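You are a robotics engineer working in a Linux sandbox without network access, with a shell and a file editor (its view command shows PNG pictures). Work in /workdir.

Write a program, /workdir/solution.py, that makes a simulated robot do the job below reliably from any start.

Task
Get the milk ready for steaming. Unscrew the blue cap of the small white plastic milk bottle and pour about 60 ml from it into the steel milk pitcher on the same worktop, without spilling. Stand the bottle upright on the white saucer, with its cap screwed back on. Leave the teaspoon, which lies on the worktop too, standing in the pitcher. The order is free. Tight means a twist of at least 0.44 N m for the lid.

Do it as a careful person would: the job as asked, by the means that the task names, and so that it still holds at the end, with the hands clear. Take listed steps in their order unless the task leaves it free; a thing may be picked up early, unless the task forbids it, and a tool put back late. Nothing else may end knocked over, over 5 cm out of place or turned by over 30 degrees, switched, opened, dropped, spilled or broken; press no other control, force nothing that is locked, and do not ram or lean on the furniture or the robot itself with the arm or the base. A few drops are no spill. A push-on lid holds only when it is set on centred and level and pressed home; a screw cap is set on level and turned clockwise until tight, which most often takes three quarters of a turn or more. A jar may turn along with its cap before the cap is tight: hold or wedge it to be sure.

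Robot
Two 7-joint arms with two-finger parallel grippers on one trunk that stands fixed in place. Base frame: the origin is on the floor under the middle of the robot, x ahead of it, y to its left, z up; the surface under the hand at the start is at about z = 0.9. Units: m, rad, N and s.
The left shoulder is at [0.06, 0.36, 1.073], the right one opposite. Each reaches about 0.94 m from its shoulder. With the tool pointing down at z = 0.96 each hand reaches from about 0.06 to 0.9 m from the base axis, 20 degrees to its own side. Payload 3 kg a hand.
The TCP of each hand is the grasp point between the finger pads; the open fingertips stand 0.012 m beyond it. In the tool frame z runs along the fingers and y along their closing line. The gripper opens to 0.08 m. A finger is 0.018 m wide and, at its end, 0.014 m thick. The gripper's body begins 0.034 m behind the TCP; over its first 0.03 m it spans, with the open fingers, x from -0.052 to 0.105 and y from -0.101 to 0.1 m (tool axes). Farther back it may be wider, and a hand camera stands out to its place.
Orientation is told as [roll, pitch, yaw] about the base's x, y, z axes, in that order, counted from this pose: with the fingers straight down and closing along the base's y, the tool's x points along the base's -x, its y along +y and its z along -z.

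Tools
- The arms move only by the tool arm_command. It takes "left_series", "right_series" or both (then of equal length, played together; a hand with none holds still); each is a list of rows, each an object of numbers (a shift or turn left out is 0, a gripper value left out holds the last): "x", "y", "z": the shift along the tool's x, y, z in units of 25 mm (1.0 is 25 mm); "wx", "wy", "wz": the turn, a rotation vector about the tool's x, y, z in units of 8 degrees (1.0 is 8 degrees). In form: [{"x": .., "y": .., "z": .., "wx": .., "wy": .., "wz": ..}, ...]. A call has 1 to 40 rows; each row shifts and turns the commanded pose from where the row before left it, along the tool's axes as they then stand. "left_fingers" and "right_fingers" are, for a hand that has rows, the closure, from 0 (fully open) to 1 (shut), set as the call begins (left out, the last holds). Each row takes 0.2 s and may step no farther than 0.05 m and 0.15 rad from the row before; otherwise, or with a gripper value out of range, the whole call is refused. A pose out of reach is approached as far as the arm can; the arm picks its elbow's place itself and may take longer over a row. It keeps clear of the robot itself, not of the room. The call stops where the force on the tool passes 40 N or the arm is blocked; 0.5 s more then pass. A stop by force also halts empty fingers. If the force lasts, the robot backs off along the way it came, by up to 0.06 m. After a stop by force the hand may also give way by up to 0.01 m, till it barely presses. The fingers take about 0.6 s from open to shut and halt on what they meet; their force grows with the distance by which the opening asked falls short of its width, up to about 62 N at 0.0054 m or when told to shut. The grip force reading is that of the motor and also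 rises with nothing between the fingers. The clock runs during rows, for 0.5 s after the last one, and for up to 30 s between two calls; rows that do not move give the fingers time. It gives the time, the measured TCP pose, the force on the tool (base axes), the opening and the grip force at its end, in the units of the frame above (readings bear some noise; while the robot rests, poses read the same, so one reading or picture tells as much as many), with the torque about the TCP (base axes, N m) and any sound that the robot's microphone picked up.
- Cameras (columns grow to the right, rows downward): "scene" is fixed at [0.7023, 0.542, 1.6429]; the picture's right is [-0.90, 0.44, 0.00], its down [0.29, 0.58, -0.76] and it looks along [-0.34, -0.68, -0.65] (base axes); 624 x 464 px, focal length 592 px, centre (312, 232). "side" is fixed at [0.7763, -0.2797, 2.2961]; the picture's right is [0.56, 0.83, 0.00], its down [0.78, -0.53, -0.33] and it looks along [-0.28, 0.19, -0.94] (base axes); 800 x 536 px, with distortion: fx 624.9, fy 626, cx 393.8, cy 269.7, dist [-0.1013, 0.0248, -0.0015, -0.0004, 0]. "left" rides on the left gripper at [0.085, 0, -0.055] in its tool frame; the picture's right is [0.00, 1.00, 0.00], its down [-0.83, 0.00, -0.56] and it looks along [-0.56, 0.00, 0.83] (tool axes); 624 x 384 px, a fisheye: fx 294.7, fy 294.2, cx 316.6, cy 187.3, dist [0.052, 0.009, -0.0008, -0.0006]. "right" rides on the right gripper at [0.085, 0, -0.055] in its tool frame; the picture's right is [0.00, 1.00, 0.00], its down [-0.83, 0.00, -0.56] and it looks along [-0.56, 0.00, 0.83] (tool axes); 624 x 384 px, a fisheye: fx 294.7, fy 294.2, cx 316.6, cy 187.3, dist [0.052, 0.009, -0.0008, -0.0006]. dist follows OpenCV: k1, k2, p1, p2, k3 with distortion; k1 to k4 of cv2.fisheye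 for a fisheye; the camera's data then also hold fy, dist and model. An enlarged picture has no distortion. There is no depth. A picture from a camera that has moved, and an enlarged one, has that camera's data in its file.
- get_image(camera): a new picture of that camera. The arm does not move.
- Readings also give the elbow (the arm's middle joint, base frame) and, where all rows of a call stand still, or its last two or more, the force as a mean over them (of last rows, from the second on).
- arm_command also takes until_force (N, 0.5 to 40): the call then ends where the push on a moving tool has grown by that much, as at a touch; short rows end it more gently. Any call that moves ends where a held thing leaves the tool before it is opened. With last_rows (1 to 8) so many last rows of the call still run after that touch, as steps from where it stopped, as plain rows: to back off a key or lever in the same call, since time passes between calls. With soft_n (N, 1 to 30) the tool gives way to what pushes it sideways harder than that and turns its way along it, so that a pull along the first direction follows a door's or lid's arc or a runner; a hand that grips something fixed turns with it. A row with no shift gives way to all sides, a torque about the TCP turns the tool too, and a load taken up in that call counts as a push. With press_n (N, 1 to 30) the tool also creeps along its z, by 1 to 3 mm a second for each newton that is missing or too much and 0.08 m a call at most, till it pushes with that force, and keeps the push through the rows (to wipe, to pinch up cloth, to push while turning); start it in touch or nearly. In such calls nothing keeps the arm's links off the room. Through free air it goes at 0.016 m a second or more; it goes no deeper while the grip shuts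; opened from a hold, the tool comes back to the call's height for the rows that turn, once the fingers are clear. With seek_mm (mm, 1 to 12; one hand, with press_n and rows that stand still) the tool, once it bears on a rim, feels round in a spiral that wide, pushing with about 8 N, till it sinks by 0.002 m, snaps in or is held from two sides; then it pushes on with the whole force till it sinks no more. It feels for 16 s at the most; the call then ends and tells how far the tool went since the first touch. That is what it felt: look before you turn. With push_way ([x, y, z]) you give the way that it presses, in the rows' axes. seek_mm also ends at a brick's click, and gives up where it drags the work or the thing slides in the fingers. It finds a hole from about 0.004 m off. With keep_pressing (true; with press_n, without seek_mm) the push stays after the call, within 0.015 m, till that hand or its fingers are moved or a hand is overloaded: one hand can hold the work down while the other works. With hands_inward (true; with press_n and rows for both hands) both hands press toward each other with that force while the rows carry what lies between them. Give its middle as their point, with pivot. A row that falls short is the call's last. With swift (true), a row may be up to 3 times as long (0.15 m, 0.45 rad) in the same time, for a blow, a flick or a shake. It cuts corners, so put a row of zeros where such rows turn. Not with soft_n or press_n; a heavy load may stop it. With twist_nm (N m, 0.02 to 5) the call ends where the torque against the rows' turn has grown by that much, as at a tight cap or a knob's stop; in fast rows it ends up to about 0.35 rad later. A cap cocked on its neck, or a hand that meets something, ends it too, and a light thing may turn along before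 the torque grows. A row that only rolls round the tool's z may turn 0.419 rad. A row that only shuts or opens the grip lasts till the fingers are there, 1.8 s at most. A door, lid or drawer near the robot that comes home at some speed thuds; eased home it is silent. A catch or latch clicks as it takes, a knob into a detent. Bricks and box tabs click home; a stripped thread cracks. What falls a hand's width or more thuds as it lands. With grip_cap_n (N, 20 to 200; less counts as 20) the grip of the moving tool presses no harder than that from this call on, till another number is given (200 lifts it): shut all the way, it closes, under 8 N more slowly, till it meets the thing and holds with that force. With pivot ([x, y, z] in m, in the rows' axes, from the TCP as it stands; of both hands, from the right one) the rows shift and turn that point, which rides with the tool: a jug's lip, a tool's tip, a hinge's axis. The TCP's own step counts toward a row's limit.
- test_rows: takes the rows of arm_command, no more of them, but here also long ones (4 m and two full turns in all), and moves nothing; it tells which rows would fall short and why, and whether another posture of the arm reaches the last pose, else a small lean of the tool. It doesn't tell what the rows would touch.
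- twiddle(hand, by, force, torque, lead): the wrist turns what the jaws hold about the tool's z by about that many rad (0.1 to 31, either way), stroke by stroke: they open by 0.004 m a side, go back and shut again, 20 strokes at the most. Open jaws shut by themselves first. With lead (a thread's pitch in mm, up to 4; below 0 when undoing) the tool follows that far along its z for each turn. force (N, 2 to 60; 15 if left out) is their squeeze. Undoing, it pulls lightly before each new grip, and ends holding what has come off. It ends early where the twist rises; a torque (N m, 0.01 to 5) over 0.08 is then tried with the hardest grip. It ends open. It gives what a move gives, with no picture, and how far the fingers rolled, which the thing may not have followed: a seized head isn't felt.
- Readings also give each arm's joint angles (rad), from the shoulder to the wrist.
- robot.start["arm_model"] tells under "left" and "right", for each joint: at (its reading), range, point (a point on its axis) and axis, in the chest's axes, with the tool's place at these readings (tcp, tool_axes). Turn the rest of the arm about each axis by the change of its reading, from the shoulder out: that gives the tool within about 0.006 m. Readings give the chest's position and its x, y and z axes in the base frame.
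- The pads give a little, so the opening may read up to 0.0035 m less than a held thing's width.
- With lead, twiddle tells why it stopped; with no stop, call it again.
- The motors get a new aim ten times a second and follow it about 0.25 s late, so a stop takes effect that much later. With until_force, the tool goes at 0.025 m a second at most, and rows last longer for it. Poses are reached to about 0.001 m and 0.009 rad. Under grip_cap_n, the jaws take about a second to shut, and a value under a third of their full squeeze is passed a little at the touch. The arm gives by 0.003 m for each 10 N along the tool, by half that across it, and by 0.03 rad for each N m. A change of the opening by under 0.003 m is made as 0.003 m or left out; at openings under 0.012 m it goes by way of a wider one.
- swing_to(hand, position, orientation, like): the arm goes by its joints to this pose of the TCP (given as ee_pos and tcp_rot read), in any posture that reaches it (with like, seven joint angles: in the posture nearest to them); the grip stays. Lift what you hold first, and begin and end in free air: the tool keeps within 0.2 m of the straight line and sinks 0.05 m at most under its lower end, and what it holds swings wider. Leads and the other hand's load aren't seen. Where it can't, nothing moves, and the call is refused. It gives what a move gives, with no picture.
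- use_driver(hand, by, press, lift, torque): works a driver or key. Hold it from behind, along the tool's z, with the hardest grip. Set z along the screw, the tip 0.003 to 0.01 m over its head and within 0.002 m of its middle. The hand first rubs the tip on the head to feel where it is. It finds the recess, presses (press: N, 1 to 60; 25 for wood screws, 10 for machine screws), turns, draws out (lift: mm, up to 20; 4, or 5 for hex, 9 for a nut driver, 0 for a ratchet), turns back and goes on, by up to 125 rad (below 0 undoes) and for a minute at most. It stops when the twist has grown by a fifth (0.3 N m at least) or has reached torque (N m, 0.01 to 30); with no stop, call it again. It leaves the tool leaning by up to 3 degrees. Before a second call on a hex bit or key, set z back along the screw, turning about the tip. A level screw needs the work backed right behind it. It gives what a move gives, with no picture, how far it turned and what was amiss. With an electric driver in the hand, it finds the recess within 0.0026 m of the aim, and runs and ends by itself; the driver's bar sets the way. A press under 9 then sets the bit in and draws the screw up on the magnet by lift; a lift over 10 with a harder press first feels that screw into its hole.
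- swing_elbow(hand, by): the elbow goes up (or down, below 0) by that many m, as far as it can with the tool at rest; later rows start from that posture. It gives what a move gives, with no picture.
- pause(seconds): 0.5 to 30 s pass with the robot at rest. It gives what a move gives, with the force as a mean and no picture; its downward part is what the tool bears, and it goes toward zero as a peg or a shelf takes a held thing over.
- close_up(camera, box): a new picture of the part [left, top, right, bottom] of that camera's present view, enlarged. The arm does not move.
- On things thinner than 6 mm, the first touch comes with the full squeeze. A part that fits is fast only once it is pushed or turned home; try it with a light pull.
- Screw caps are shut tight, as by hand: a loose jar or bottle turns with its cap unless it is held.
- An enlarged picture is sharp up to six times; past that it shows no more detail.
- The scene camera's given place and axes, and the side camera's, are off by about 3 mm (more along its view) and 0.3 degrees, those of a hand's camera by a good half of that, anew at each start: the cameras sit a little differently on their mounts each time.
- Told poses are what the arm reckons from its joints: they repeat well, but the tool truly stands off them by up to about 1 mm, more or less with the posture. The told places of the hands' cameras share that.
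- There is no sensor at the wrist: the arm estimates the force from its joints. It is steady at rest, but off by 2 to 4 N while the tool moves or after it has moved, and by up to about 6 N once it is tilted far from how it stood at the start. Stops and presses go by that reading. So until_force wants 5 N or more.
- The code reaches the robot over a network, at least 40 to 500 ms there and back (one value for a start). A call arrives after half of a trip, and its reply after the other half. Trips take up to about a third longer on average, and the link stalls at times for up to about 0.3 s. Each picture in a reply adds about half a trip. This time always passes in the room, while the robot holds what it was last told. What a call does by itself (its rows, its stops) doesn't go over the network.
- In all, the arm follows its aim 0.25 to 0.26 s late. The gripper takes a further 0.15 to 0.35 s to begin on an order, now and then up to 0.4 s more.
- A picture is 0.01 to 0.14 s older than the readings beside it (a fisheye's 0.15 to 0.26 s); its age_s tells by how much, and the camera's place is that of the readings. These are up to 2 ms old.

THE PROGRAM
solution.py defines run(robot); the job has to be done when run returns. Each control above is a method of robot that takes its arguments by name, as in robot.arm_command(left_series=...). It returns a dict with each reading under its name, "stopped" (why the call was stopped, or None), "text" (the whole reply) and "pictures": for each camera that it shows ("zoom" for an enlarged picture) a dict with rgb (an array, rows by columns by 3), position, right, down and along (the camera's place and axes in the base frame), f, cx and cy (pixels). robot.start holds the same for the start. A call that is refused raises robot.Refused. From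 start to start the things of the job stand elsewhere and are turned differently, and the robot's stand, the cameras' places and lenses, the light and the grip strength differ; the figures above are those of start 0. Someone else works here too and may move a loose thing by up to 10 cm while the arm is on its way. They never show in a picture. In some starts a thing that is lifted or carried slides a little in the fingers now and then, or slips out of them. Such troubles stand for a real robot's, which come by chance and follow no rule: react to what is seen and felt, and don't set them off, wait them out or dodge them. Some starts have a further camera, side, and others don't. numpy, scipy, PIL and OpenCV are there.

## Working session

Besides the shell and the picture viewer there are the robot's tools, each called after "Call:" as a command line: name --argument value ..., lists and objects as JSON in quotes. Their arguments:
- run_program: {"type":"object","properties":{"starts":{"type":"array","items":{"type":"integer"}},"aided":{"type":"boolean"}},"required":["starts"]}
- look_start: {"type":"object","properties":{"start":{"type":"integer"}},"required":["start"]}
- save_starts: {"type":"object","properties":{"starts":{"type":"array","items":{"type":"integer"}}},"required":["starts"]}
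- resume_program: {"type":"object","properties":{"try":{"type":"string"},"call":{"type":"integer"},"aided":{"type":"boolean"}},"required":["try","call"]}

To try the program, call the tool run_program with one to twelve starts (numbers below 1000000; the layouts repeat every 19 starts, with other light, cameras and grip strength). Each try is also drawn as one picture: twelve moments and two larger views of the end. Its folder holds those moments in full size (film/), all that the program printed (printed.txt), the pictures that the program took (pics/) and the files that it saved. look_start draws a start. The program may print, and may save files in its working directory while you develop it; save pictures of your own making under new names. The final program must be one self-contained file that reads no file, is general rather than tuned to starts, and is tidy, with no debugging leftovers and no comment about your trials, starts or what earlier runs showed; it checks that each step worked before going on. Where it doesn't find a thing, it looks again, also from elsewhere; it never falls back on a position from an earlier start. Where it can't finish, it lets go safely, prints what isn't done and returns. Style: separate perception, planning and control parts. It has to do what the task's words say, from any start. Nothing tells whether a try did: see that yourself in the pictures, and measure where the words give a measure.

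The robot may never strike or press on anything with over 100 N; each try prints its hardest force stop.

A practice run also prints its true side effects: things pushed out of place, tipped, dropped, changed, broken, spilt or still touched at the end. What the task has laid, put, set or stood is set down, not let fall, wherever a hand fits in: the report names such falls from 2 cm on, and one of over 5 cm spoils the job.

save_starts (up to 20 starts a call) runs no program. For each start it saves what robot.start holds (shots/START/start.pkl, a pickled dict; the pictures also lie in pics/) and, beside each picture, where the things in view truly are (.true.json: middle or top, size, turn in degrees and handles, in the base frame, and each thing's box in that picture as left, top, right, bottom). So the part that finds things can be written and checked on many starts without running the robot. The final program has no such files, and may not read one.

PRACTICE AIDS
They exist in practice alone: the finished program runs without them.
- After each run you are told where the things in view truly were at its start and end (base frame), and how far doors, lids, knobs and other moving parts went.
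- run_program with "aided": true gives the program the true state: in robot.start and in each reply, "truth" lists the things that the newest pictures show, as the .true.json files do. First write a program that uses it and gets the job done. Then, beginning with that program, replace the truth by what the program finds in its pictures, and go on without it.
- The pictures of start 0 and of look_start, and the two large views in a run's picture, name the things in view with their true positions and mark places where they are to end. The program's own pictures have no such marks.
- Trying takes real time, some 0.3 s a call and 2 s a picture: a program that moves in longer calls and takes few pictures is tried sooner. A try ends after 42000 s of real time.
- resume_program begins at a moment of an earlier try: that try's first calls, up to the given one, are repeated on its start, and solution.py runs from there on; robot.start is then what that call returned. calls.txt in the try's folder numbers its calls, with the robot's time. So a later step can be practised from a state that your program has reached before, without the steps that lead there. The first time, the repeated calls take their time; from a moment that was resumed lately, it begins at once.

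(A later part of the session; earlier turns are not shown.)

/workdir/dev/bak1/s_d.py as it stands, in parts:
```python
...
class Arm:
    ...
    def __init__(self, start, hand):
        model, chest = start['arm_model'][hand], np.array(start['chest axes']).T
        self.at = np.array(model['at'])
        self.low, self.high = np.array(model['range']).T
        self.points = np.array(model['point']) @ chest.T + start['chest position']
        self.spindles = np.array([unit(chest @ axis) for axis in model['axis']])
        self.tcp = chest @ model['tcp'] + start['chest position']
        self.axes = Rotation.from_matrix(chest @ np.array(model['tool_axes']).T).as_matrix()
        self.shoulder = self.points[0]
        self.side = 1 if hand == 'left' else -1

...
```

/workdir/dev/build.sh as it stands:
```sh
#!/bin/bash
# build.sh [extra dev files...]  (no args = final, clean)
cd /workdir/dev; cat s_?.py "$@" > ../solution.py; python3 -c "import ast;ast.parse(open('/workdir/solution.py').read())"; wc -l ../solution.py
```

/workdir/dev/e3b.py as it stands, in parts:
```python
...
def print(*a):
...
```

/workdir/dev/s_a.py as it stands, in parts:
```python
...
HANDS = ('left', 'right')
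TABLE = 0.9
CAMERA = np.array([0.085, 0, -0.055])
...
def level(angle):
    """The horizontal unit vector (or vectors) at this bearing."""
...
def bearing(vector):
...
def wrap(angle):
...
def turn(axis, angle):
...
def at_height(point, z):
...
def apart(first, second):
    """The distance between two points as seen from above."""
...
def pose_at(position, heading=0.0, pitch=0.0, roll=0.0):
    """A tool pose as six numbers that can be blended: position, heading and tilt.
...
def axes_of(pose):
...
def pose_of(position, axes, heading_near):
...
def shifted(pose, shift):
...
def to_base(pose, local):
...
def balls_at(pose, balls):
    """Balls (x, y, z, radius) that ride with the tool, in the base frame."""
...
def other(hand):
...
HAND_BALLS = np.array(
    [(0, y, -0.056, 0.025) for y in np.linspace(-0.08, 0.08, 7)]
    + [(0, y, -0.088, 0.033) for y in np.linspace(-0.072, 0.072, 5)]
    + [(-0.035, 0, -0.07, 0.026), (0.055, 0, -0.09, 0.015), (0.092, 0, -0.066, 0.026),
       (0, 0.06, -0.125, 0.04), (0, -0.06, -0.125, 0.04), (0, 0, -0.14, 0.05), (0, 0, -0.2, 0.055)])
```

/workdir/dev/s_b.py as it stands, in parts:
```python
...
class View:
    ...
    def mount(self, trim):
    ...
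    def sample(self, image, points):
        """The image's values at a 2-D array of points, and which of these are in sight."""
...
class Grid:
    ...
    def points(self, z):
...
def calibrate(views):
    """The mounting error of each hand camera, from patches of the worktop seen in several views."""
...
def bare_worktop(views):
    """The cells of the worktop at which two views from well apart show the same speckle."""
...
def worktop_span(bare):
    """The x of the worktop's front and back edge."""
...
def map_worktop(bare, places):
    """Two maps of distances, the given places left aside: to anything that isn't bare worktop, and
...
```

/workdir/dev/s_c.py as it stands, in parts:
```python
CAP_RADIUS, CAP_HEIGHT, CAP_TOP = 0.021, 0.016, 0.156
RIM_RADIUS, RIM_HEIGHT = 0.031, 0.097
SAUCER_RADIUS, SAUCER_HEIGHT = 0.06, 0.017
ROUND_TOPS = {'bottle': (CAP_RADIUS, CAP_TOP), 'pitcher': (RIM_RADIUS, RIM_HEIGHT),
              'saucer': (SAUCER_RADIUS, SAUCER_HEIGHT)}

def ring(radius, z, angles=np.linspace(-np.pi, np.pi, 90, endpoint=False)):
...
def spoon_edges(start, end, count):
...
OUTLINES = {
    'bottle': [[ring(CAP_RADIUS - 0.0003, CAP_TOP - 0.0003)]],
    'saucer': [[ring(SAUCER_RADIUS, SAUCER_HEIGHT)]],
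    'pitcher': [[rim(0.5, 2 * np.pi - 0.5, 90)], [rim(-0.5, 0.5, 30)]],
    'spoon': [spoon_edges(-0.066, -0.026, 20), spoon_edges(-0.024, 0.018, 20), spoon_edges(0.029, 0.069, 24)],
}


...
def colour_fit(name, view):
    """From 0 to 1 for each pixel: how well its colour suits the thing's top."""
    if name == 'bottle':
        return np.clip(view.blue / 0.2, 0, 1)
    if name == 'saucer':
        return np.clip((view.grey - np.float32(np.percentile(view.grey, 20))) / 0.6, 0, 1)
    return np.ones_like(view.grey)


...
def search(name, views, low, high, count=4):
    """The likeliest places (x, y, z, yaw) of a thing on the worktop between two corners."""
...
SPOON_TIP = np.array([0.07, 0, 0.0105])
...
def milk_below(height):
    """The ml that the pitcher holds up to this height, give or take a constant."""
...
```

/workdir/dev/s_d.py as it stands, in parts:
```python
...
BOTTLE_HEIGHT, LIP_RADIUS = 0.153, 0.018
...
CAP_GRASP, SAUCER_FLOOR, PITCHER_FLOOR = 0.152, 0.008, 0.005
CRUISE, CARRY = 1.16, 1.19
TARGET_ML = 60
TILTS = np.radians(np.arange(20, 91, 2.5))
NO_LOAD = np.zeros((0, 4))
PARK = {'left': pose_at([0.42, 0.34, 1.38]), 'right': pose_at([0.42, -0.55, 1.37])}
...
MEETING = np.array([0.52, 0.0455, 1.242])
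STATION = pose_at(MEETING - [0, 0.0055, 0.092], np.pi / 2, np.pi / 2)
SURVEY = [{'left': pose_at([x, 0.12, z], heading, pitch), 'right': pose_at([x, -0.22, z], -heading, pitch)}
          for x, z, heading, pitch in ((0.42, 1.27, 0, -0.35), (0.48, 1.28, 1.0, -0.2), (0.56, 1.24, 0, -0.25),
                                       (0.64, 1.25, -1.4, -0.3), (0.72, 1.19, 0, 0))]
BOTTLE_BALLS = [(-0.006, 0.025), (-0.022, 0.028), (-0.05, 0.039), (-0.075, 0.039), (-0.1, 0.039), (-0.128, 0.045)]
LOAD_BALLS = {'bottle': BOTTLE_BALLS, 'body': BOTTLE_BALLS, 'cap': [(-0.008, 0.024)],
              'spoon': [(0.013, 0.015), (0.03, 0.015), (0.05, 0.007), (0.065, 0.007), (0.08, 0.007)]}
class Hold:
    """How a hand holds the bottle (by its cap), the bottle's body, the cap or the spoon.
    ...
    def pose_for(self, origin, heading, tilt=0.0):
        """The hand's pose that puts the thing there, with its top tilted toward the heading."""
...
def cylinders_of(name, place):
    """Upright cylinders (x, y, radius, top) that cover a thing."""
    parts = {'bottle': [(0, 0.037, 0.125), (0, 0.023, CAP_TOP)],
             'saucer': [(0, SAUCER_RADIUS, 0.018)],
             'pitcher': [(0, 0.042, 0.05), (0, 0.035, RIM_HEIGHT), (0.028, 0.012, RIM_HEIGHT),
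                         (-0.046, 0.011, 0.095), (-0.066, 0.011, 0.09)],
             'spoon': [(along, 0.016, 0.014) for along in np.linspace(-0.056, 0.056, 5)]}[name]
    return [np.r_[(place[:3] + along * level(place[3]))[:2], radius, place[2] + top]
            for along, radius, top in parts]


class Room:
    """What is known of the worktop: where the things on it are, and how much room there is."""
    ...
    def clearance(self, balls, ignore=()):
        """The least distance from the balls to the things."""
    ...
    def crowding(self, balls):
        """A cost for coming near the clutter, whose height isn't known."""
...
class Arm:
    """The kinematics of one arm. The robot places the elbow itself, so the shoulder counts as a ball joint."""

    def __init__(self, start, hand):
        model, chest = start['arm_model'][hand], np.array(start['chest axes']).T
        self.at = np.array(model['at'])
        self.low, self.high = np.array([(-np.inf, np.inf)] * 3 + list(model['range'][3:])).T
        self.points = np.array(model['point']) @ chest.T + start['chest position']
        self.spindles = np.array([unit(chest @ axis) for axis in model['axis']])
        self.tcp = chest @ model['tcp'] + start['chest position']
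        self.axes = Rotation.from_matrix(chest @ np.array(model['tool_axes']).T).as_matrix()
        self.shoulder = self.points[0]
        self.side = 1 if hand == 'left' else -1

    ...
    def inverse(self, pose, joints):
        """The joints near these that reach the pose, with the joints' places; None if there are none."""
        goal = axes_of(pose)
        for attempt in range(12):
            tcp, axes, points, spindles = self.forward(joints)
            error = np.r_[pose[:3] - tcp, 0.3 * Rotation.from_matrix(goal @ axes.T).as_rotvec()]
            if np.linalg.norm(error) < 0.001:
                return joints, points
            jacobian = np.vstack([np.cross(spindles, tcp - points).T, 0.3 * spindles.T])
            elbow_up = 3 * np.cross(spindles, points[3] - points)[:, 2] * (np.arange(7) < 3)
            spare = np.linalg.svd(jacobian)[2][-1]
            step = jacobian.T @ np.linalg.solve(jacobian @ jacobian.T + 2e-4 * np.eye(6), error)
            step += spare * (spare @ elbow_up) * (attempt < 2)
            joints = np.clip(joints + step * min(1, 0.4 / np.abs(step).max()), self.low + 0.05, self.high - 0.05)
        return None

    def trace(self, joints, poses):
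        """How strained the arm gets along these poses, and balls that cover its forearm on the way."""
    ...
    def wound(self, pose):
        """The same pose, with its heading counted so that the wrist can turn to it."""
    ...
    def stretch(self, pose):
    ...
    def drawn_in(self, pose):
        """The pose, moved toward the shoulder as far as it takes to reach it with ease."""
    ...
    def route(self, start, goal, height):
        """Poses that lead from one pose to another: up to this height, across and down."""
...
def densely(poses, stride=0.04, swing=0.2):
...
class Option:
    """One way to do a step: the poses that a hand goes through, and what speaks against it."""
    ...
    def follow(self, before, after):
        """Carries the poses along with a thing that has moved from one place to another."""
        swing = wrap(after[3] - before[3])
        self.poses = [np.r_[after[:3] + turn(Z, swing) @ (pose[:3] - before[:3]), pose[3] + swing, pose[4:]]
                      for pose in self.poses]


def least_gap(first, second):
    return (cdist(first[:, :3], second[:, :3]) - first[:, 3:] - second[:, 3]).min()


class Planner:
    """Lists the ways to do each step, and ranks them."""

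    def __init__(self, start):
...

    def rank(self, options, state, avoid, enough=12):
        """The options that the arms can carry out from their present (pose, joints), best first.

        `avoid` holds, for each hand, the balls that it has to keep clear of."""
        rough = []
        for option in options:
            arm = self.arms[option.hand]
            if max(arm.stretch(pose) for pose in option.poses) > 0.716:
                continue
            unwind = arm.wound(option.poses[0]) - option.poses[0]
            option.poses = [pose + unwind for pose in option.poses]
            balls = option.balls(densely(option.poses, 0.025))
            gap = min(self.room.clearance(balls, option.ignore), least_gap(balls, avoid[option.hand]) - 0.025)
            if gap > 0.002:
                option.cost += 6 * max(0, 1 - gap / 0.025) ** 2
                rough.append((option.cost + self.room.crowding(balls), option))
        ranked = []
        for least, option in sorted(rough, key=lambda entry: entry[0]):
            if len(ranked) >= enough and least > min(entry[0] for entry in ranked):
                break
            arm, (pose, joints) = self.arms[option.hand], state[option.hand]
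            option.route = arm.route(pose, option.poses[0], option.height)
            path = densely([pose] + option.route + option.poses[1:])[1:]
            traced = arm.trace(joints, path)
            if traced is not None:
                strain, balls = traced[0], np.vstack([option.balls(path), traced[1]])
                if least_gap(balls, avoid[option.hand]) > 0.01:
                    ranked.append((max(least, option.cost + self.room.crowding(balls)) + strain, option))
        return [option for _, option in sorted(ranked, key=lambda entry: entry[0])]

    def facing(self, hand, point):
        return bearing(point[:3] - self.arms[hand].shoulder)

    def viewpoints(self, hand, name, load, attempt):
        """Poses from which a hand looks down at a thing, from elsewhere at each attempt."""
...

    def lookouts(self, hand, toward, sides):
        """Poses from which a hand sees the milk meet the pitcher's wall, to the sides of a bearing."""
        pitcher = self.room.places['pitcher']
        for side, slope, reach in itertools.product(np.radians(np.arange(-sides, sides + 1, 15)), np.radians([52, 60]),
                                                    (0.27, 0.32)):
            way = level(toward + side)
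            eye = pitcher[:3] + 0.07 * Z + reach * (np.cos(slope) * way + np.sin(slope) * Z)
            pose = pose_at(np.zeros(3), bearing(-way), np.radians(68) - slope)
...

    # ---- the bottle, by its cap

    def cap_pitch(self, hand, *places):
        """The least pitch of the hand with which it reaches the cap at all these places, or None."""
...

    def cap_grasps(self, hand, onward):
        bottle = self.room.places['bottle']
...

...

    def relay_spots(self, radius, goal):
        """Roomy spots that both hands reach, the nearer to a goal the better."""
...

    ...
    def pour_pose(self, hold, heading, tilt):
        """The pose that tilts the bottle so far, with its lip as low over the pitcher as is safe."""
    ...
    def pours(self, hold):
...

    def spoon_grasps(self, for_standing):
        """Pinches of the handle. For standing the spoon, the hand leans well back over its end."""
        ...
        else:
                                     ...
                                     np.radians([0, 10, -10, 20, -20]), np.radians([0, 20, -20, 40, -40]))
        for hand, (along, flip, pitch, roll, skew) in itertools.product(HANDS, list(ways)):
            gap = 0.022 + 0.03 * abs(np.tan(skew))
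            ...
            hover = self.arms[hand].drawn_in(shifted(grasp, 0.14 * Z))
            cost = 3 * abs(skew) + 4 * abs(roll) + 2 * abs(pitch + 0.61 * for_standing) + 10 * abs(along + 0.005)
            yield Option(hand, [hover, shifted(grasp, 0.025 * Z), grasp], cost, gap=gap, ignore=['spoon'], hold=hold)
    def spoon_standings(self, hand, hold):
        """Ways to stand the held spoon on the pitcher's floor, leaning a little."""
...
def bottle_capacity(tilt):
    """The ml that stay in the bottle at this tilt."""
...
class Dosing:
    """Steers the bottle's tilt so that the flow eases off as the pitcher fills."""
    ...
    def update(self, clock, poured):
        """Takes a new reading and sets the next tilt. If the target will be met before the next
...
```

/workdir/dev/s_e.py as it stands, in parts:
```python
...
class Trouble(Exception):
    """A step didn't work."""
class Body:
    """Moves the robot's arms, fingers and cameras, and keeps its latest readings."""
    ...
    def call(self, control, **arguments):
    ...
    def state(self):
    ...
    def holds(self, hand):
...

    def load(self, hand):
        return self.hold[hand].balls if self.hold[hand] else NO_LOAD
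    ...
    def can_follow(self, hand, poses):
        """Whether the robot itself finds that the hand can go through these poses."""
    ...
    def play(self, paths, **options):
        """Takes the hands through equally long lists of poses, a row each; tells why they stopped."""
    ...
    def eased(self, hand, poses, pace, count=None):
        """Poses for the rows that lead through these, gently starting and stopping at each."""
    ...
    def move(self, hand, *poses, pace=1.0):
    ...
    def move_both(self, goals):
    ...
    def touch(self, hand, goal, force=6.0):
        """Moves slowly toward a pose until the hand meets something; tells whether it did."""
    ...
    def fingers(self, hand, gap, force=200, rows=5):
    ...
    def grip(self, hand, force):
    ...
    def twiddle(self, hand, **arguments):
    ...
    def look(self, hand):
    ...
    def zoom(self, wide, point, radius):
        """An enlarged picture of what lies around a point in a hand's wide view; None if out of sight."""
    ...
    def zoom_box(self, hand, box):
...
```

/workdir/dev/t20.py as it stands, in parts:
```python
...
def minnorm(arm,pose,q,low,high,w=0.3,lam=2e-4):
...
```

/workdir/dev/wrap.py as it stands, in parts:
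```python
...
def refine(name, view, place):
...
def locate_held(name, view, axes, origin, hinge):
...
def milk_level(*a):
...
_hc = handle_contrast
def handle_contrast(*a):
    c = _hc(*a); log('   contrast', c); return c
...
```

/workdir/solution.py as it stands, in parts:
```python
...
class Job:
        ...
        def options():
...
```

```bash
cd /workdir/dev; mkdir -p bak2; cp s_?.py wrap.py bak2/; python3 - <<'E'
import re
def sub(f,a,b,n=1):
    s=open(f).read(); assert s.count(a)>=1,(f,a); open(f,'w').write(s.replace(a,b) if n==0 else s.replace(a,b,n))
# ---- perception: the loose cap
sub('s_c.py',"""              'saucer': (SAUCER_RADIUS, SAUCER_HEIGHT)}""","""              'saucer': (SAUCER_RADIUS, SAUCER_HEIGHT), 'cap': (CAP_RADIUS, CAP_HEIGHT)}""")
sub('s_c.py',"""spoon_edges(0.029, 0.069, 24)],
}""","""spoon_edges(0.029, 0.069, 24)],
    'cap': [[ring(CAP_RADIUS - 0.0003, CAP_HEIGHT - 0.0003)]],
}""")
sub('s_c.py',"""    if name == 'bottle':
        return np.clip(view.blue""","""    if name in ('bottle', 'cap'):
        return np.clip(view.blue""")
sub('s_c.py',"""def handle_contrast(""","""def cap_shows(view, lip):
    \"\"\"Whether the bottle's mouth is covered by the blue cap.\"\"\"
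    return np.median(view.sample(view.blue, lip + ring(0.008, 0)[None])[0]) > 0.12


def handle_contrast(""")
# ---- planning
sub('s_d.py',"""STATION = pose_at(MEETING - [0, 0.0055, 0.092], np.pi / 2, np.pi / 2)
""","""STATION = pose_at(MEETING - [0, 0.0055, 0.092], np.pi / 2, np.pi / 2)
# The right hand comes from afar, so that its elbow stays up and its shoulder keeps clear of its stops.
WAY_IN = [pose_at([0.66, -0.2, 1.26], 0.8), shifted(STATION, -0.09 * Y)]
ASIDE = shifted(STATION, [0.05, -0.27, 0.16])
SWEEP = [np.array([x, y, TABLE, 0]) for x in (0.4, 0.62, 0.84) for y in (0.17, -0.05, -0.27)]
""")
sub('s_d.py',"""             'saucer': [(0, SAUCER_RADIUS, 0.018)],
""","""             'saucer': [(0, SAUCER_RADIUS, 0.018)],
             'cap': [(0, CAP_RADIUS, CAP_HEIGHT)],
""")
sub('s_d.py',"""    \"\"\"The kinematics of one arm. The robot places the elbow itself, so the shoulder counts as a ball joint.\"\"\"
""","""    \"\"\"The kinematics of one arm, which follows a path with as little motion of its joints as it can.\"\"\"
""")
sub('s_d.py',"""np.array([(-np.inf, np.inf)] * 3 + list(model['range'][3:])).T""","""np.array(model['range']).T""")
sub('s_d.py',"""        for attempt in range(12):
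            tcp""","""        for _ in range(12):
            tcp""")
sub('s_d.py',"""            elbow_up = 3 * np.cross(spindles, points[3] - points)[:, 2] * (np.arange(7) < 3)
            spare = np.linalg.svd(jacobian)[2][-1]
""","")
sub('s_d.py',"""            step += spare * (spare @ elbow_up) * (attempt < 2)
""","")
sub('s_d.py',"""                      for pose in self.poses]


def least_gap""","""                      for pose in self.poses]

    def adapt(self, before, after):
        \"\"\"Changes the poses so that a thing that has slid from one hold to another still gets there.\"\"\"
        for i, pose in enumerate(self.poses):
            axes, origin = before.place(pose)
            self.poses[i] = pose_of(origin - axes @ after.axes.T @ after.origin, axes @ after.axes.T, pose[3])


def least_gap""")
s=open('s_d.py').read()
a=s.index("    def rank(self"); b=s.index("    def facing(")
s=s[:a]+'''    def rough_cost(self, option, avoid):
        """The cost of an option as far as the hand's own poses tell it; infinite if it can't be done."""
        arm = self.arms[option.hand]
        if max(arm.stretch(pose) for pose in option.poses) > 0.716:
            return np.inf
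        balls = option.balls(densely(option.poses, 0.025))
        gap = min(self.room.clearance(balls, option.ignore), least_gap(balls, avoid) - 0.025)
        return option.cost + 6 * max(0, 1 - gap / 0.025) ** 2 + self.room.crowding(balls) if gap > 0.002 else np.inf

    def rank(self, options, state, avoid, enough=12):
        """The options that the arms can carry out from their present (pose, joints), best first.

        `avoid` holds, for each hand, the balls that it has to keep clear of."""
        rough = [(self.rough_cost(option, avoid[option.hand]), option) for option in options]
        ranked = []
        for least, option in sorted(rough, key=lambda entry: entry[0]):
            if least == np.inf or len(ranked) >= enough and least > min(entry[0] for entry in ranked):
                break
            arm, (pose, joints) = self.arms[option.hand], state[option.hand]
            unwind = arm.wound(option.poses[0]) - option.poses[0]
            option.poses = [each + unwind for each in option.poses]
            option.route = arm.route(pose, option.poses[0], option.height)
            path = densely([pose] + option.route + option.poses[1:])[1:]
            traced = arm.trace(joints, path)
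            if traced is not None:
                strain, balls = traced[0], np.vstack([option.balls(path), traced[1]])
                if least_gap(balls, avoid[option.hand]) > 0.01:
                    ranked.append((least + 0.5 * self.room.crowding(balls) + strain, option))
        return [option for _, option in sorted(ranked, key=lambda entry: entry[0])]

'''+s[b:]
a=s.index("    def lookouts(self"); b=s.index("    # ---- the bottle, by its cap")
s=s[:a]+'''    def lookouts(self, hand, toward, sides, blockers):
        """Poses to the sides of a bearing from which a hand sees into the pitcher, past some balls."""
        pitcher = self.room.places['pitcher']
        for side, slope, reach in itertools.product(np.radians(np.arange(-sides, sides + 1, 15)), np.radians([52, 60]),
                                                    (0.27, 0.32)):
            way = level(toward + side)
            eye = pitcher[:3] + 0.07 * Z + reach * (np.cos(slope) * way + np.sin(slope) * Z)
            if least_gap(np.linspace(np.r_[eye, 0], np.r_[pitcher[:3] + RIM_HEIGHT * Z, 0.02], 12), blockers) > 0:
                pose = pose_at(np.zeros(3), bearing(-way), np.radians(68) - slope)
                spout = max(0, 1 - abs(wrap(bearing(-way) - pitcher[3])) / 1.0)
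                cost = abs(abs(side) - 1.1) + spout + 4 * slope + 5 * reach
                yield Option(hand, [shifted(pose, eye - to_base(pose, CAMERA))], cost, gap=2 * CAP_RADIUS, height=1.28)

'''+s[b:]
a=s.index("    def cap_grasps(self"); b=s.index("    def relay_spots(")
s=s[:a]+'''    def cap_grasps(self, hand, name, onward):
        """Grasps from above of the cap, which lies loose or sits on the bottle."""
        place = self.room.places[name]
        height, pitch = {'bottle': (CAP_GRASP, self.cap_pitch(hand, place, *onward) or 0), 'cap': (0.0135, 0)}[name]
        for swing in np.radians([0, 25, -25, 50, -50, 80, -80, 110, -110]):
            grasp = pose_at(place[:3] + height * Z, self.facing(hand, place) + swing, pitch)
            hover = self.arms[hand].drawn_in(shifted(grasp, 0.09 * Z))
            yield Option(hand, [hover, shifted(grasp, 0.03 * Z), grasp], abs(swing), gap=0.07, ignore=[name])

    def settings(self, hand, hold, spots):
        """Ways to put what a hand holds down on one of the (spot, cost)."""
        height, tilt, swings = {'bottle': (CAP_TOP, 0, 60), 'cap': (CAP_HEIGHT, 0, 60),
                                'spoon': (SPOON_TIP[2], np.pi / 2, 180)}[hold.name]
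        for (spot, cost), swing in itertools.product(spots, np.radians(np.arange(-swings, swings + 1, 30))):
            heading = self.facing(hand, spot) + swing
            place = np.r_[spot, heading + np.pi]
            end = hold.pose_for(spot + height * Z - SPOON_TIP[0] * np.sin(tilt) * level(heading), heading, tilt)
            hover = self.arms[hand].drawn_in(shifted(end, 0.06 * Z))
            cost += abs(wrap(end[3] - self.facing(hand, spot)))
            if hold.name == 'spoon':
                cost += min(self.rough_cost(grasp, NO_LOAD) for grasp in self.spoon_grasps(place, 'square'))
            yield Option(hand, [hover, shifted(end, 0.02 * Z), end], cost, hold.balls, 2 * CAP_RADIUS,
                         ['saucer'] * bool(spot[2] > TABLE), CARRY, place=place)

'''+s[b:]
a=s.index("    def spoon_grasps(self"); b=s.index("        for hand, (along, flip")
s=s[:a]+'''    def spoon_grasps(self, spoon, kind):
        for hand, (along, flip'''+s[b+len("        for hand, (along, flip"):]
s=s.replace('''    def spoon_grasps(self, spoon, kind):
        for hand, (along, flip, pitch, roll, skew) in itertools.product(HANDS, list(ways)):
''','''    def spoon_grasps(self, spoon, kind):
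        """Pinches of the handle of a spoon that lies at this place."""
        for hand, along, *angles in itertools.product(HANDS, *PINCHES[kind]):
            flip, pitch, roll, skew = np.radians(angles)
''')
s=s.replace("cost = 3 * abs(skew) + 4 * abs(roll) + 2 * abs(pitch + 0.61 * for_standing) + 10 * abs(along + 0.005)","cost = 8 * abs(skew) + 6 * abs(roll) + 2 * abs(angles[1] - PINCHES[kind][2][0]) / 57 + 10 * abs(along)")
s=s.replace('''BOTTLE_BALLS = [''','''# Pinches of the spoon: how far from its middle, then the hand's heading, pitch, roll and skew in degrees.
# To stand the spoon, the hand has to lean well back over its end; to carry it, any pinch will do.
PINCHES = {'square': ([-0.032], [180], [-35, -42, -28], [0], [0]),
           'stand': ([-0.032], [180], [-35, -42, -28], [0], [0, 12, -12]),
           'carry': ([-0.02, -0.005, 0.01], [0, 180], [0, 15, -15, 30, -30], [0, 10, -10, 20, -20],
                     [0, 20, -20, 40, -40])}
BOTTLE_BALLS = [''',1)
s=s.replace('''    return (cdist(first[:, :3], second[:, :3]) - first[:, 3:] - second[:, 3]).min()''','''    return (cdist(first[:, :3], second[:, :3]) - first[:, 3:] - second[:, 3]).min(initial=np.inf)''')
s=s.replace('''            cost += abs(wrap(end[3] - self.facing(hand, spot)))
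            if hold.name == 'spoon':
                cost += min(''','''            total = cost + 0.5 * abs(wrap(end[3] - self.facing(hand, spot)))
            if hold.name == 'spoon':
                total += min(''').replace("shifted(end, 0.02 * Z), end], cost, hold.balls","shifted(end, 0.02 * Z), end], total, hold.balls")
open('s_d.py','w').write(s)
# ---- control
sub('s_e.py',"""    def load(self, hand):""","""    def holder(self, name):
        return next((hand for hand in HANDS if self.holds(hand) == name), None)

    def load(self, hand):""")
E
cat > s_f.py <<'E'
# ============================================================================================ job

LOOK_RADIUS = {'bottle': 0.05, 'pitcher': 0.07, 'saucer': 0.085, 'spoon': 0.095, 'cap': 0.05}
GOOD_FIT = {'bottle': 0.45, 'pitcher': 0.42, 'saucer': 0.4, 'spoon': 0.38, 'cap': 0.4}
HELD_FIT, LEVEL_FIT, HANDLE_CONTRAST = 0.4, 0.3, 0.25
# For each hold: the opening of the fingers at which it is sound, and the force of the grip.
GRIPS = {'bottle': ((0.03, 0.046), 45), 'cap': ((0.036, 0.046), 45), 'body': ((0.058, 0.074), 50),
         'spoon': ((0.0008, 0.012), 60)}
ATTEMPTS = 4


class Job:
    """The steps of the job. Each takes up the work from wherever a trouble has left it."""

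    def __init__(self, robot):
        self.body, self.planner = Body(robot), Planner(robot.start)
        self.places = {}
        self.cap_is_tight = True
        self.levels = []

    # ---- looking

    def survey(self):
        """Looks over the whole worktop with both hands."""
        body, wides, zooms = self.body, [], []
        body.move_both({hand: pose_at([body.pose(hand)[0], SURVEY[0][hand][1], 1.31]) for hand in HANDS})
        for stop in SURVEY:
            body.move_both(stop)
            for hand in HANDS:
                wides.append(body.look(hand))
                if not stop[hand][3]:
                    zooms.append(body.zoom_box(hand, (160, 0, 472, 300)))
        views, body.trim = wides + zooms, calibrate(wides)
        for view in views:
            view.mount(body.trim[view.camera])
        bare = bare_worktop(wides)
        front, back = worktop_span(bare)
        for name in 'bottle', 'saucer', 'pitcher', 'spoon':
            guesses = self.vacant(name, search(name, views, (front, -0.45), (back - 0.05, 0.36)))
            fits = [max((refine(name, view, guess) for view in views), key=lambda found: found[1])
                    for guess in guesses]
            if not fits:
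                raise Trouble(f'the {name} is not to be seen')
            self.places[name] = max(fits, key=lambda found: min(found[1], GOOD_FIT[name]))[0]
        self.planner.room = Room(self.places, *map_worktop(bare, self.places.values()))

    def vacant(self, name, guesses):
        """The guesses at a thing's place at which no other thing stands."""
        taken = [place for each, place in self.places.items()
                 if each != name and not ('saucer' in (each, name) and {each, name} & {'bottle', 'cap'})]
        return [guess for guess in guesses if all(apart(guess, place) > 0.035 for place in taken)]

    def spot(self, name, hand):
        """Finds a thing near its last place in a hand's present view; tells how far it is from there."""
        wide, last = self.body.look(hand), self.places[name]
        for guesses in (lambda: [last], lambda: self.vacant(name, search(name, [wide], last - 0.14, last + 0.14, 3))):
            for guess in guesses():
                close = self.body.zoom(wide, guess[:3] + OUTLINES[name][0][0][0, 2] * Z, LOOK_RADIUS[name])
                place, fit = refine(name, close, guess) if close else (None, 0)
                if fit > GOOD_FIT[name]:
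                    self.places[name] = place
                    return apart(place, last) + 0.06 * abs(wrap(place[3] - last[3]))
        return None

    def find(self, name, hand):
        """Looks for a thing from one side after another, and then all over the worktop."""
        last = self.places[name]
        for place, attempt in [(last, k) for k in range(3)] + [(place, 0) for place in SWEEP] + [(last, 3), (last, 4)]:
            self.places[name] = place
            option = self.choose(self.planner.viewpoints(hand, name, self.body.load(hand), attempt), needed=False)
            if option:
                self.go(option)
                if self.spot(name, hand) is not None:
                    return
        raise Trouble(f'the {name} is not to be seen')

    def measure(self, hand, eye):
        """Sees with a hand's camera how a held thing lies in the fingers; tells whether it could."""
        body = self.body
        hold, pose = body.hold[hand], body.pose(hand)
        axes, origin = hold.place(pose)
        middle, radius = (origin + 0.04 * axes[:, 2], 0.065) if hold.name == 'spoon' else (origin - 0.008 * Z, 0.04)
        view = body.zoom(body.look(eye), middle, radius)
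        axes, origin, fit = locate_held(hold.name, view, axes, origin, axes_of(pose)[:, 1]) if view else (0, 0, 0)
        if fit > HELD_FIT:
            body.hold[hand] = Hold(hold.name, pose, axes, origin)
        return fit > HELD_FIT

    def mind_load(self, option):
        """Trims an option to how the held thing now lies in the fingers."""
        before = self.body.hold[option.hand]
        if before and self.measure(option.hand, option.hand):
            option.adapt(before, self.body.hold[option.hand])

    def still_there(self, name, option, eye):
        """Whether the thing that an option aims at is in its place (None: not seen). Trims the option to it."""
        before = self.places[name]
        change = self.spot(name, eye)
        if change is None:
            return None
        if change < 0.012:
            option.follow(before, np.r_[self.places[name][:3], self.places[name][3] if name == 'spoon' else before[3]])
        return change < 0.012

    def watch_pitcher(self, option, sides):
        """Posts the other hand where it sees into the pitcher while an option is carried out."""
        eye = other(option.hand)
        blockers = np.vstack([balls_at(pose, HAND_BALLS) for pose in option.poses[:2]])
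        self.go(self.choose(self.planner.lookouts(eye, option.heading, sides, blockers), option.balls(option.poses)))
        if not self.still_there('pitcher', option, eye):
            raise Trouble('the pitcher is not where it was')

    # ---- getting about

    def choose(self, options, avoid=NO_LOAD, needed=True):
        avoid = {hand: np.vstack([avoid, self.body.balls(other(hand))]) for hand in HANDS}
        for option in self.planner.rank(options, self.body.state(), avoid)[:12]:
            if self.body.can_follow(option.hand, option.route + option.poses[1:]):
                return option
        if needed:
            raise Trouble('no clear way was found')
        return None

    def go(self, option):
        self.body.move(option.hand, *option.route)

    def travel(self, hand, goal, height):
        start = self.body.pose(hand)
        if np.abs(start - goal).max() > 0.01:
            self.body.move(hand, *self.planner.arms[hand].route(start, goal, height))

    def park(self, *hands):
        for hand in hands:
            self.travel(hand, PARK[hand], 1.28)

    def approach(self, name, options):
        """Takes a hand along the best option to its last pose but one, with an eye on the thing."""
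        for _ in range(5):
            option = self.choose(options())
            self.go(option)
            self.mind_load(option)
            there = self.still_there(name, option, option.hand)
            if there:
                if not self.body.hold[option.hand]:
                    self.body.fingers(option.hand, option.gap)
                self.body.move(option.hand, option.poses[1], pace=0.7)
                if self.still_there(name, option, option.hand) in (True, None):
                    return option
                self.body.move(option.hand, option.poses[0], pace=0.7)
            elif there is None:
                self.find(name, option.hand)
        raise Trouble(f'the {name} does not stay in place')

    def take(self, hand, hold, least=None):
        """Shuts a hand, and makes sure that it has the thing."""
        (usual, most), force = GRIPS[hold.name]
        if not (least or usual) < self.body.grip(hand, force) < most:
            self.body.fingers(hand, min(most + 0.02, 0.08))
            raise Trouble(f'the {hand} hand did not get hold of the {hold.name}')
        self.body.hold[hand] = hold

    def put_down(self, option):
        """Ends a setting: lowers the held thing till it stands, lets go and draws the hand away."""
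        body, hand, name = self.body, option.hand, self.body.holds(option.hand)
        body.move(hand, shifted(option.poses[2], 0.008 * Z), pace=0.6)
        if not body.touch(hand, shifted(option.poses[2], -0.012 * Z), 7.0):
            raise Trouble(f'the {name} met nothing to stand on')
        body.hold[hand] = None
        self.places[name] = option.place * [1, 1, 1, name == 'spoon']
        body.fingers(hand, 0.022 if name == 'spoon' else 0.07)
        body.move(hand, shifted(body.pose(hand), 0.035 * Z), shifted(option.poses[0], 0.03 * Z), pace=0.7)

    def put_aside(self, hand, goal):
        """Puts what a hand holds down where either hand can take it to the goal."""
        hold = self.body.hold[hand]
        spots = self.planner.relay_spots(0.1 if hold.name == 'spoon' else 0.07, goal)
        option = self.choose(self.planner.settings(hand, hold, spots))
        self.go(option)
        self.mind_load(option)
        self.body.move(hand, option.poses[1], pace=0.7)
        self.put_down(option)

    # ---- the bottle

    def lift(self, name, hand, *onward):
        """Takes the loose cap, or the bottle by its cap, such that the hand also reaches the places that follow."""
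        body = self.body
        option = self.approach(name, lambda: self.planner.cap_grasps(hand, name, onward))
        if body.touch(hand, option.poses[2], 8.0) and body.pose(hand)[2] > option.poses[2][2] + 0.003:
            raise Trouble(f'the {hand} hand met something on its way down to the cap')
        pose = body.pose(hand)
        self.take(hand, Hold(name, pose, turn(Z, pose[3]), self.places[name][:3] + ROUND_TOPS[name][1] * Z))
        del self.places[name]
        body.move(hand, shifted(pose, 0.03 * Z), pace=0.5)
        self.measure(hand, hand)

    def bring_bottle(self, hand, *onward):
        """Gets the bottle into this hand, from the other one or from the worktop."""
        if not self.body.holder('bottle') and self.planner.cap_pitch(hand, self.places['bottle']) is None:
            self.park(hand)
            self.lift('bottle', other(hand))
        if self.body.holds(other(hand)) == 'bottle':
            self.put_aside(other(hand), onward[0])
        if self.body.holds(hand) != 'bottle':
            self.park(other(hand))
            self.lift('bottle', hand, *onward)

    def hand_over(self):
        """Gives the bottle that hangs in the left hand to the right one, which takes it by its body."""
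        body, top = self.body, MEETING + (CAP_TOP - BOTTLE_HEIGHT) * Z
        self.park('right')
        self.travel('left', body.hold['left'].pose_for(top, -np.pi / 2), top[2])
        self.measure('left', 'left')
        body.move('left', body.hold['left'].pose_for(top, -np.pi / 2))
        body.fingers('right', 0.08, rows=1)
        body.move('right', *WAY_IN)
        body.move('right', STATION, pace=0.5)
        self.take('right', Hold('body', body.pose('right'), turn(Z, np.pi / 2), MEETING))

    def hand_back(self):
        """Lets the right hand go of the bottle that the left hand has by its top."""
        body = self.body
        body.hold['right'] = None
        body.fingers('right', 0.08)
        body.move('right', shifted(body.pose('right'), -0.09 * Y), pace=0.6)
        body.move('right', WAY_IN[0], PARK['right'])

    def lip(self):
        return self.body.hold['right'].place(self.body.pose('right'))[1]

    def present_bottle(self, aside=(0.02, 0)):
        """Holds the bottle upright at the meeting place, with the left hand over it."""
        body = self.body
        upright = body.hold['right'].pose_for(MEETING, np.pi / 2)
        if apart(body.pose('right'), upright) > 0.03:
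            self.park('left')
        self.travel('right', upright, STATION[2] - 0.02)
        self.travel('left', pose_at(MEETING + [*aside, 0.09]), MEETING[2] + 0.08)

    def grip_top(self):
        """Centres the empty left hand on the top of the bottle that the right hand holds, and shuts it."""
        body, top = self.body, self.lip() + (CAP_TOP - BOTTLE_HEIGHT) * Z
        grasp = pose_at(top + (CAP_GRASP - CAP_TOP) * Z, -np.pi / 2)
        body.fingers('left', 0.07)
        body.move('left', np.r_[at_height(grasp, max(body.pose('left')[2], grasp[2])), grasp[3:]], grasp, pace=0.8)
        self.take('left', Hold('bottle', body.pose('left'), turn(Z, -np.pi / 2), top))
        self.measure('left', 'left')

    def unscrew(self):
        body = self.body
        body.hold['left'], self.cap_is_tight = None, False
        for _ in range(2):
            if 'come off' in body.twiddle('left', by=-12.0, force=45, torque=2.0, lead=-3)['text']:
                pose = body.pose('left')
                body.hold['left'] = Hold('cap', pose, turn(Z, pose[3]), pose[:3] + (CAP_TOP - CAP_GRASP) * Z)
                body.move('left', shifted(pose, 0.03 * Z), pace=0.4)
                return
        raise Trouble('the cap did not come off')

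    def take_cap(self):
        """Gets the cap into the left hand: off the bottle, or from wherever it fell."""
        body = self.body
        if not body.hold['left']:
            self.present_bottle()
            if cap_shows(body.look('left'), self.lip()):
                self.places.pop('cap', None)
                self.grip_top()
            else:
                self.places.setdefault('cap', np.r_[at_height(MEETING, TABLE), 0])
                self.travel('right', ASIDE, STATION[2] - 0.02)
                self.find('cap', 'left')
                self.lift('cap', 'left')
        if body.holds('left') == 'bottle':
            self.unscrew()

    def view_mouth(self):
        """Sees how the open bottle and the cap lie in the hands."""
        for aside in (0.02, 0), (0.02, 0.015), (0.01, -0.015):
            self.present_bottle(aside)
            if self.measure('right', 'left') and self.measure('left', 'left'):
                return
        raise Trouble('the mouth of the bottle or the cap is not to be seen')

    def open_bottle(self):
        if self.body.holds('right') != 'body':
            self.bring_bottle('left', at_height(MEETING, TABLE))
            self.hand_over()
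        self.take_cap()
        self.view_mouth()

    def screw_cap_on(self):
        body = self.body
        self.take_cap()
        self.view_mouth()
        self.view_mouth()
        seat = body.hold['left'].pose_for(self.lip() + 0.006 * Z, 0)
        body.move('left', shifted(seat, 0.04 * Z), shifted(seat, 0.016 * Z), pace=0.6)
        body.touch('left', shifted(seat, -0.008 * Z), 6.0)
        if body.pose('left')[2] > seat[2] + 0.004:
            body.play({'left': [body.pose('left')] * 5}, press_n=8, seek_mm=4)
        body.hold['left'] = None
        reply = body.twiddle('left', by=14.0, force=30, torque=0.65, lead=3)
        if 'rose to the torque' not in reply['text'] or reply['fingers rolled'] < 2.5:
            raise Trouble('the cap did not run down its thread')
        self.grip_top()
        pose = body.pose('left')
        if not body.touch('left', shifted(pose, 0.015 * Z), 8.0):
            body.hold['left'] = Hold('cap', pose, *body.hold['left'].place(pose))
            body.move('left', shifted(pose, 0.04 * Z), pace=0.4)
            raise Trouble('the cap did not stand a light pull')
        body.move('left', pose)
        self.cap_is_tight = True

    def close_bottle(self):
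        if not self.cap_is_tight:
            self.screw_cap_on()
        if self.body.holds('right') == 'body':
            if not self.body.hold['left']:
                self.present_bottle()
                self.grip_top()
            self.hand_back()

    def stand_bottle(self):
        body, saucer = self.body, self.places['saucer']
        hand = 'left' if self.planner.cap_pitch('left', saucer) == 0 else 'right'
        self.bring_bottle(hand, saucer)
        self.put_down(self.approach('saucer', lambda: self.planner.settings(
            hand, body.hold[hand], [(self.places['saucer'][:3] + SAUCER_FLOOR * Z, 0)])))
        self.find('bottle', hand)
        if apart(self.places['bottle'], self.places['saucer']) > 0.015:
            raise Trouble('the bottle does not stand in the middle of the saucer')

    # ---- pouring

    def pour(self):
        body, planner = self.body, self.planner
        self.open_bottle()
        if self.pitcher_in_doubt:
            self.travel('right', ASIDE, STATION[2] - 0.02)
            self.find('pitcher', 'left')
            self.present_bottle()
        self.pitcher_in_doubt = True
        self.park('left')
        option = self.choose(planner.pours(body.hold['right']))
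        self.go(option)
        option.load = body.load('right')
        self.watch_pitcher(option, 105)
        try:
            body.move('right', option.poses[1], pace=0.5)
            if self.still_there('pitcher', option, 'left') is False:
                raise Trouble('the pitcher is not where it was')
            self.fill(option.heading)
        finally:
            body.move('right', option.poses[0], pace=0.5)
        self.park('left')

    def gauge(self, wide):
        """Reads the level in the pitcher; tells how much has been poured in all."""
        pitcher = self.places['pitcher']
        bounds = self.levels[-1] + np.array([-0.002, 0.008]) if self.levels else (0.025, 0.072)
        for _ in range(2):
            view = self.body.zoom(wide, pitcher[:3] + 0.07 * Z, 0.05)
            height, fit = milk_level(view, pitcher, *bounds) if view else (0, 0)
            if fit > LEVEL_FIT:
                self.levels.append(height)
                return milk_below(height) - milk_below(self.levels[0])
        raise Trouble('the level of the milk is not to be seen')

    def fill(self, heading):
        """Tilts the bottle bit by bit, while the left hand's camera follows the level in the pitcher."""
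        body, wide, tilts = self.body, self.body.look('left'), [TILTS[0]]
        poses = np.array([self.planner.pour_pose(body.hold['right'], heading, tilt)[0] for tilt in TILTS])

        def tip(onward):
            tilts.extend(onward)
            if body.play({'right': [np.array([np.interp(tilt, TILTS, each) for each in poses.T]) for tilt in onward]}):
                raise Trouble('the pouring hand was stopped')

        poured, tilt = self.gauge(wide), np.radians(38)
        try:
            for _ in range(3):
                if poured > TARGET_ML - 5:
                    return
                tip(np.linspace(tilts[-1], tilt, 7)[1:])
                if len(self.levels) == 1:
                    self.measure('right', 'left')
                dosing, wait = Dosing(tilt, body.readings['clock'] - 1.5, poured), None
                for _ in range(40):
                    poured = self.gauge(wide)
                    wait = dosing.update(body.readings['clock'], poured)
                    if wait is not None:
                        break
                    tip(np.linspace(tilts[-1], dosing.tilt, 3)[1:])
                tilt = tilts[-1]
                tip([tilt] * int(round((wait or 0) / 0.2)) + list(tilt - np.radians([7, 13, 16, 16, 16, 16, 16])))
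                poured = self.gauge(wide)
            if poured < TARGET_ML - 10:
                raise Trouble('too little milk has come out')
        finally:
            tip(np.linspace(tilts[-1], TILTS[0], 2 + int((tilts[-1] - TILTS[0]) / 0.07))[1:])
            self.gauge(wide)

    # ---- the spoon

    def lift_spoon(self, kind):
        body = self.body
        option = self.approach('spoon', lambda: self.planner.spoon_grasps(self.places['spoon'], kind))
        hand = option.hand
        body.move(hand, shifted(option.poses[2], 0.006 * Z), pace=0.7)
        if body.touch(hand, shifted(option.poses[2], -0.005 * Z), 5.0):
            body.move(hand, shifted(body.pose(hand), 0.0007 * Z))
        self.take(hand, option.hold, 0.003 * (kind == 'stand'))
        del self.places['spoon']
        self.spoon_grip = kind
        body.move(hand, shifted(body.pose(hand), 0.025 * Z), pace=0.5)
        body.move(hand, option.poses[0])
        self.measure(hand, hand)

    def fetch_spoon(self):
        """Gets the spoon into a hand that can stand it, laying it down in a better place first if need be."""
        for _ in range(6):
            hand = self.body.holder('spoon')
            if hand and self.spoon_grip == 'stand':
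                return hand
            if hand:
                self.put_aside(hand, [0.55, 0])
            else:
                self.park(*HANDS)
                direct = self.choose(self.planner.spoon_grasps(self.places['spoon'], 'stand'), needed=False)
                self.lift_spoon('stand' if direct else 'carry')
        raise Trouble('the spoon cannot be taken so as to stand it')

    def spoon_stands(self, hand):
        self.park(other(hand))
        self.body.fingers(hand, 0.08, rows=1)
        spoon = self.places.pop('spoon')
        self.find('pitcher', hand)
        self.places['spoon'], pitcher = spoon, self.places['pitcher']
        view = self.body.zoom(self.body.look(hand), pitcher[:3] + RIM_HEIGHT * Z, 0.05)
        return view is not None and handle_contrast(view, pitcher) > HANDLE_CONTRAST

    def stand_spoon(self):
        body = self.body
        if apart(self.places.get('spoon', Z), self.places['pitcher']) < 0.06 and self.spoon_stands('left'):
            return
        hand = self.fetch_spoon()
        self.park(other(hand))
        self.find('pitcher', hand)
        option = self.choose(self.planner.spoon_standings(hand, body.hold[hand]))
        self.go(option)
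        self.mind_load(option)
        self.watch_pitcher(option, 180)
        body.move(hand, option.poses[1], pace=0.5)
        body.touch(hand, 1.8 * option.poses[2] - 0.8 * option.poses[1], 5.0)
        body.look(other(hand))
        body.hold[hand], self.places['spoon'] = None, self.places['pitcher']
        body.fingers(hand, 0.014)
        back = shifted(body.pose(hand), -0.04 * axes_of(body.pose(hand))[:, 2])
        body.move(hand, back, shifted(back, 0.12 * Z), pace=0.6)
        if not self.spoon_stands(hand):
            raise Trouble('the spoon does not show in the pitcher')

    # ---- troubles

    def recover(self):
        """Finds out what the hands still hold, and draws empty hands back from what they were at."""
        body = self.body
        body.call('pause', seconds=1.5)
        for hand in HANDS:
            hold, pose = body.hold[hand], body.pose(hand)
            if hold and not GRIPS[hold.name][0][0] < body.gap(hand) < GRIPS[hold.name][0][1]:
                body.hold[hand], name = None, 'bottle' if hold.name == 'body' else hold.name
                if name != 'bottle' or not body.hold[other(hand)]:
                    axes, origin = hold.place(pose)
                    self.places[name] = np.r_[at_height(origin + SPOON_TIP[0] * axes[:, 2] * (name == 'spoon'), TABLE),
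                                              bearing(-axes[:, 2]) * (name == 'spoon')]
            if not body.hold[hand] and pose[2] < 1.28:
                back = self.planner.arms[hand].drawn_in(shifted(pose, -0.09 * axes_of(pose)[:, 2]))
                body.play({hand: body.eased(hand, [back], 0.6)})

    def attempt(self, step):
        """Tries a step until it works; tells whether it did."""
        for _ in range(ATTEMPTS):
            try:
                try:
                    step()
                    return True
                except Trouble as trouble:
                    print('Trouble:', trouble)
                    self.recover()
            except Trouble as trouble:
                print('Trouble:', trouble)
        return False

    def let_go(self):
        """Puts down whatever the hands hold, and takes them out of the way."""
        body = self.body
        for hand in HANDS:
            if body.holds(hand) in ('cap', 'spoon'):
                if body.holds('right') == 'body':
                    self.travel('right', ASIDE, STATION[2] - 0.02)
                self.put_aside(hand, MEETING)
        if body.holds('right') == 'body':
            if not body.hold['left']:
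                self.present_bottle()
                self.grip_top()
            self.hand_back()
        if body.holder('bottle'):
            self.put_aside(body.holder('bottle'), MEETING)
        self.park(*HANDS)


def run(robot):
    job = Job(robot)
    steps = [(job.survey, 'finding the things'), (job.pour, 'pouring the milk'),
             (job.close_bottle, 'screwing the cap back on'), (job.stand_bottle, 'standing the bottle on the saucer'),
             (job.stand_spoon, 'standing the spoon in the pitcher')]
    while steps and job.attempt(steps[0][0]):
        del steps[0]
    if not job.attempt(job.let_go):
        steps.append((job.let_go, 'getting the hands clear'))
    if steps:
        print('Not done:', ', '.join(words for _, words in steps))
E
sed -i 's/        self.levels = \[\]/        self.pitcher_in_doubt = False\n        self.spoon_grip = None\n        self.levels = []/' s_f.py; python3 -m pyflakes --version 2>/dev/null; ./build.sh; cd ..; python3 -c "import solution"
```

```text
1603 ../solution.py
```

```bash
cd /workdir/dev; python3 - <<'E'
def sub(f,a,b,n=1):
    s=open(f).read(); assert s.count(a)>=1,(f,a); open(f,'w').write(s.replace(a,b) if n==0 else s.replace(a,b,n))
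sub('s_d.py',"ASIDE = shifted(STATION, [0.05, -0.27, 0.16])","ASIDE = pose_at([0.52, -0.48, 1.38], 1.0, np.pi / 2)")
sub('s_f.py',"""        taken = [place for each, place in self.places.items()
                 if each != name and not ('saucer' in (each, name) and {each, name} & {'bottle', 'cap'})]
""","""        taken = [place for each, place in self.places.items() if each not in (name, MAY_SHARE_A_PLACE.get(name))]
""")
sub('s_f.py',"ATTEMPTS = 4","MAY_SHARE_A_PLACE = {'bottle': 'saucer', 'saucer': 'bottle', 'cap': 'saucer', 'pitcher': 'spoon'}\nATTEMPTS = 4")
sub('s_f.py',"""        spoon = self.places.pop('spoon')
        self.find('pitcher', hand)
        self.places['spoon'], pitcher = spoon, self.places['pitcher']
""","""        self.find('pitcher', hand)
        pitcher = self.places['pitcher']
""")
sub('s_f.py',"""        self.take('right', Hold('body', body.pose('right'), turn(Z, np.pi / 2), MEETING))
""","""        self.take('right', Hold('body', body.pose('right'), turn(Z, np.pi / 2), MEETING))
        if np.linalg.norm(body.pose('left')[4:]) > 0.05:
            body.hold['left'] = None
            self.grip_top()
""")
sub('s_f.py',"self.travel('right', upright, STATION[2] - 0.02)","self.travel('right', upright, body.pose('right')[2])")
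sub('s_f.py',"self.travel('right', ASIDE, STATION[2] - 0.02)","self.hold_bottle_aside()",0)
sub('s_f.py',"""    def grip_top(self):""","""    def hold_bottle_aside(self):
        self.park('left')
        self.travel('right', ASIDE, ASIDE[2])

    def grip_top(self):""")
sub('s_f.py',"""                    axes, origin = hold.place(pose)
                    self.places[name] = np.r_[at_height(origin + SPOON_TIP[0] * axes[:, 2] * (name == 'spoon'), TABLE),
                                              bearing(-axes[:, 2]) * (name == 'spoon')]
""","""                    below = at_height(hold.place(pose)[1], TABLE)
                    self.places[name] = np.r_[below + SAUCER_FLOOR * Z * (apart(below, self.places['saucer']) < 0.04), 0]
""")
sub('s_f.py',"""            self.find('pitcher', 'left')
            self.present_bottle()
""","""            self.find('pitcher', 'left')
            self.view_mouth()
""")
E
grep -h "level" ../runs/008_*/log.txt | head -20
cat > t25.py <<'E'
exec(open('t23.py').read().split('for name,W')[0])
for d in (-.6,0,.6):
    q=minnorm(arm,PARK['right'],park+[d,0,-d,0,0,0,0],low,high)
    q,m,lo=go(q,[PARK['right'],*WAY_IN,STATION]); print(q,m)
    q,m,lo=go(q,[STATION]+arm.route(STATION,ASIDE,ASIDE[2])); print('  aside',q,m,lo)
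    q,m,lo=go(q,[ASIDE]+arm.route(ASIDE,STATION,ASIDE[2])); print('  back',q,m,lo)
print([round(bottle_capacity(np.radians(t))) for t in range(20,95,5)])
E
python3 t25.py
```

```text
[-0.15  0.03  0.61  2.23  1.86  1.21 -2.31] 0.6927404474330303
  aside [-0.56 -0.33 -0.14  2.11  1.5   1.68 -1.78] 0.7838290240922383 1.2619999999999998
  back [-0.15  0.03  0.61  2.23  1.86  1.21 -2.31] 0.7839354579307929 1.2619999999999998
[ 0.42  0.02  0.03  2.23  1.87  1.22 -2.31] 0.6942838326911942
  aside [ 0.03 -0.41 -0.6   2.11  1.36  1.49 -1.76] 0.7834593496347404 1.2619999999999998
  back [ 0.42  0.02  0.03  2.23  1.87  1.22 -2.31] 0.7835565082636551 1.2619999999999998
[ 1.11  0.03 -0.66  2.23  1.88  1.24 -2.3 ] 0.6961151179422287
  aside [ 0.62 -0.74 -0.93  2.14  1.03  1.12 -1.64] 0.7656920965749401 1.2619999999999998
  back [ 1.14  0.03 -0.69  2.23  1.88  1.24 -2.3 ] 0.7657681168528097 1.2619999999999998
[487, 485, 483, 480, 476, 469, 459, 445, 425, 398, 358, 296, 226, 157, 92]
```

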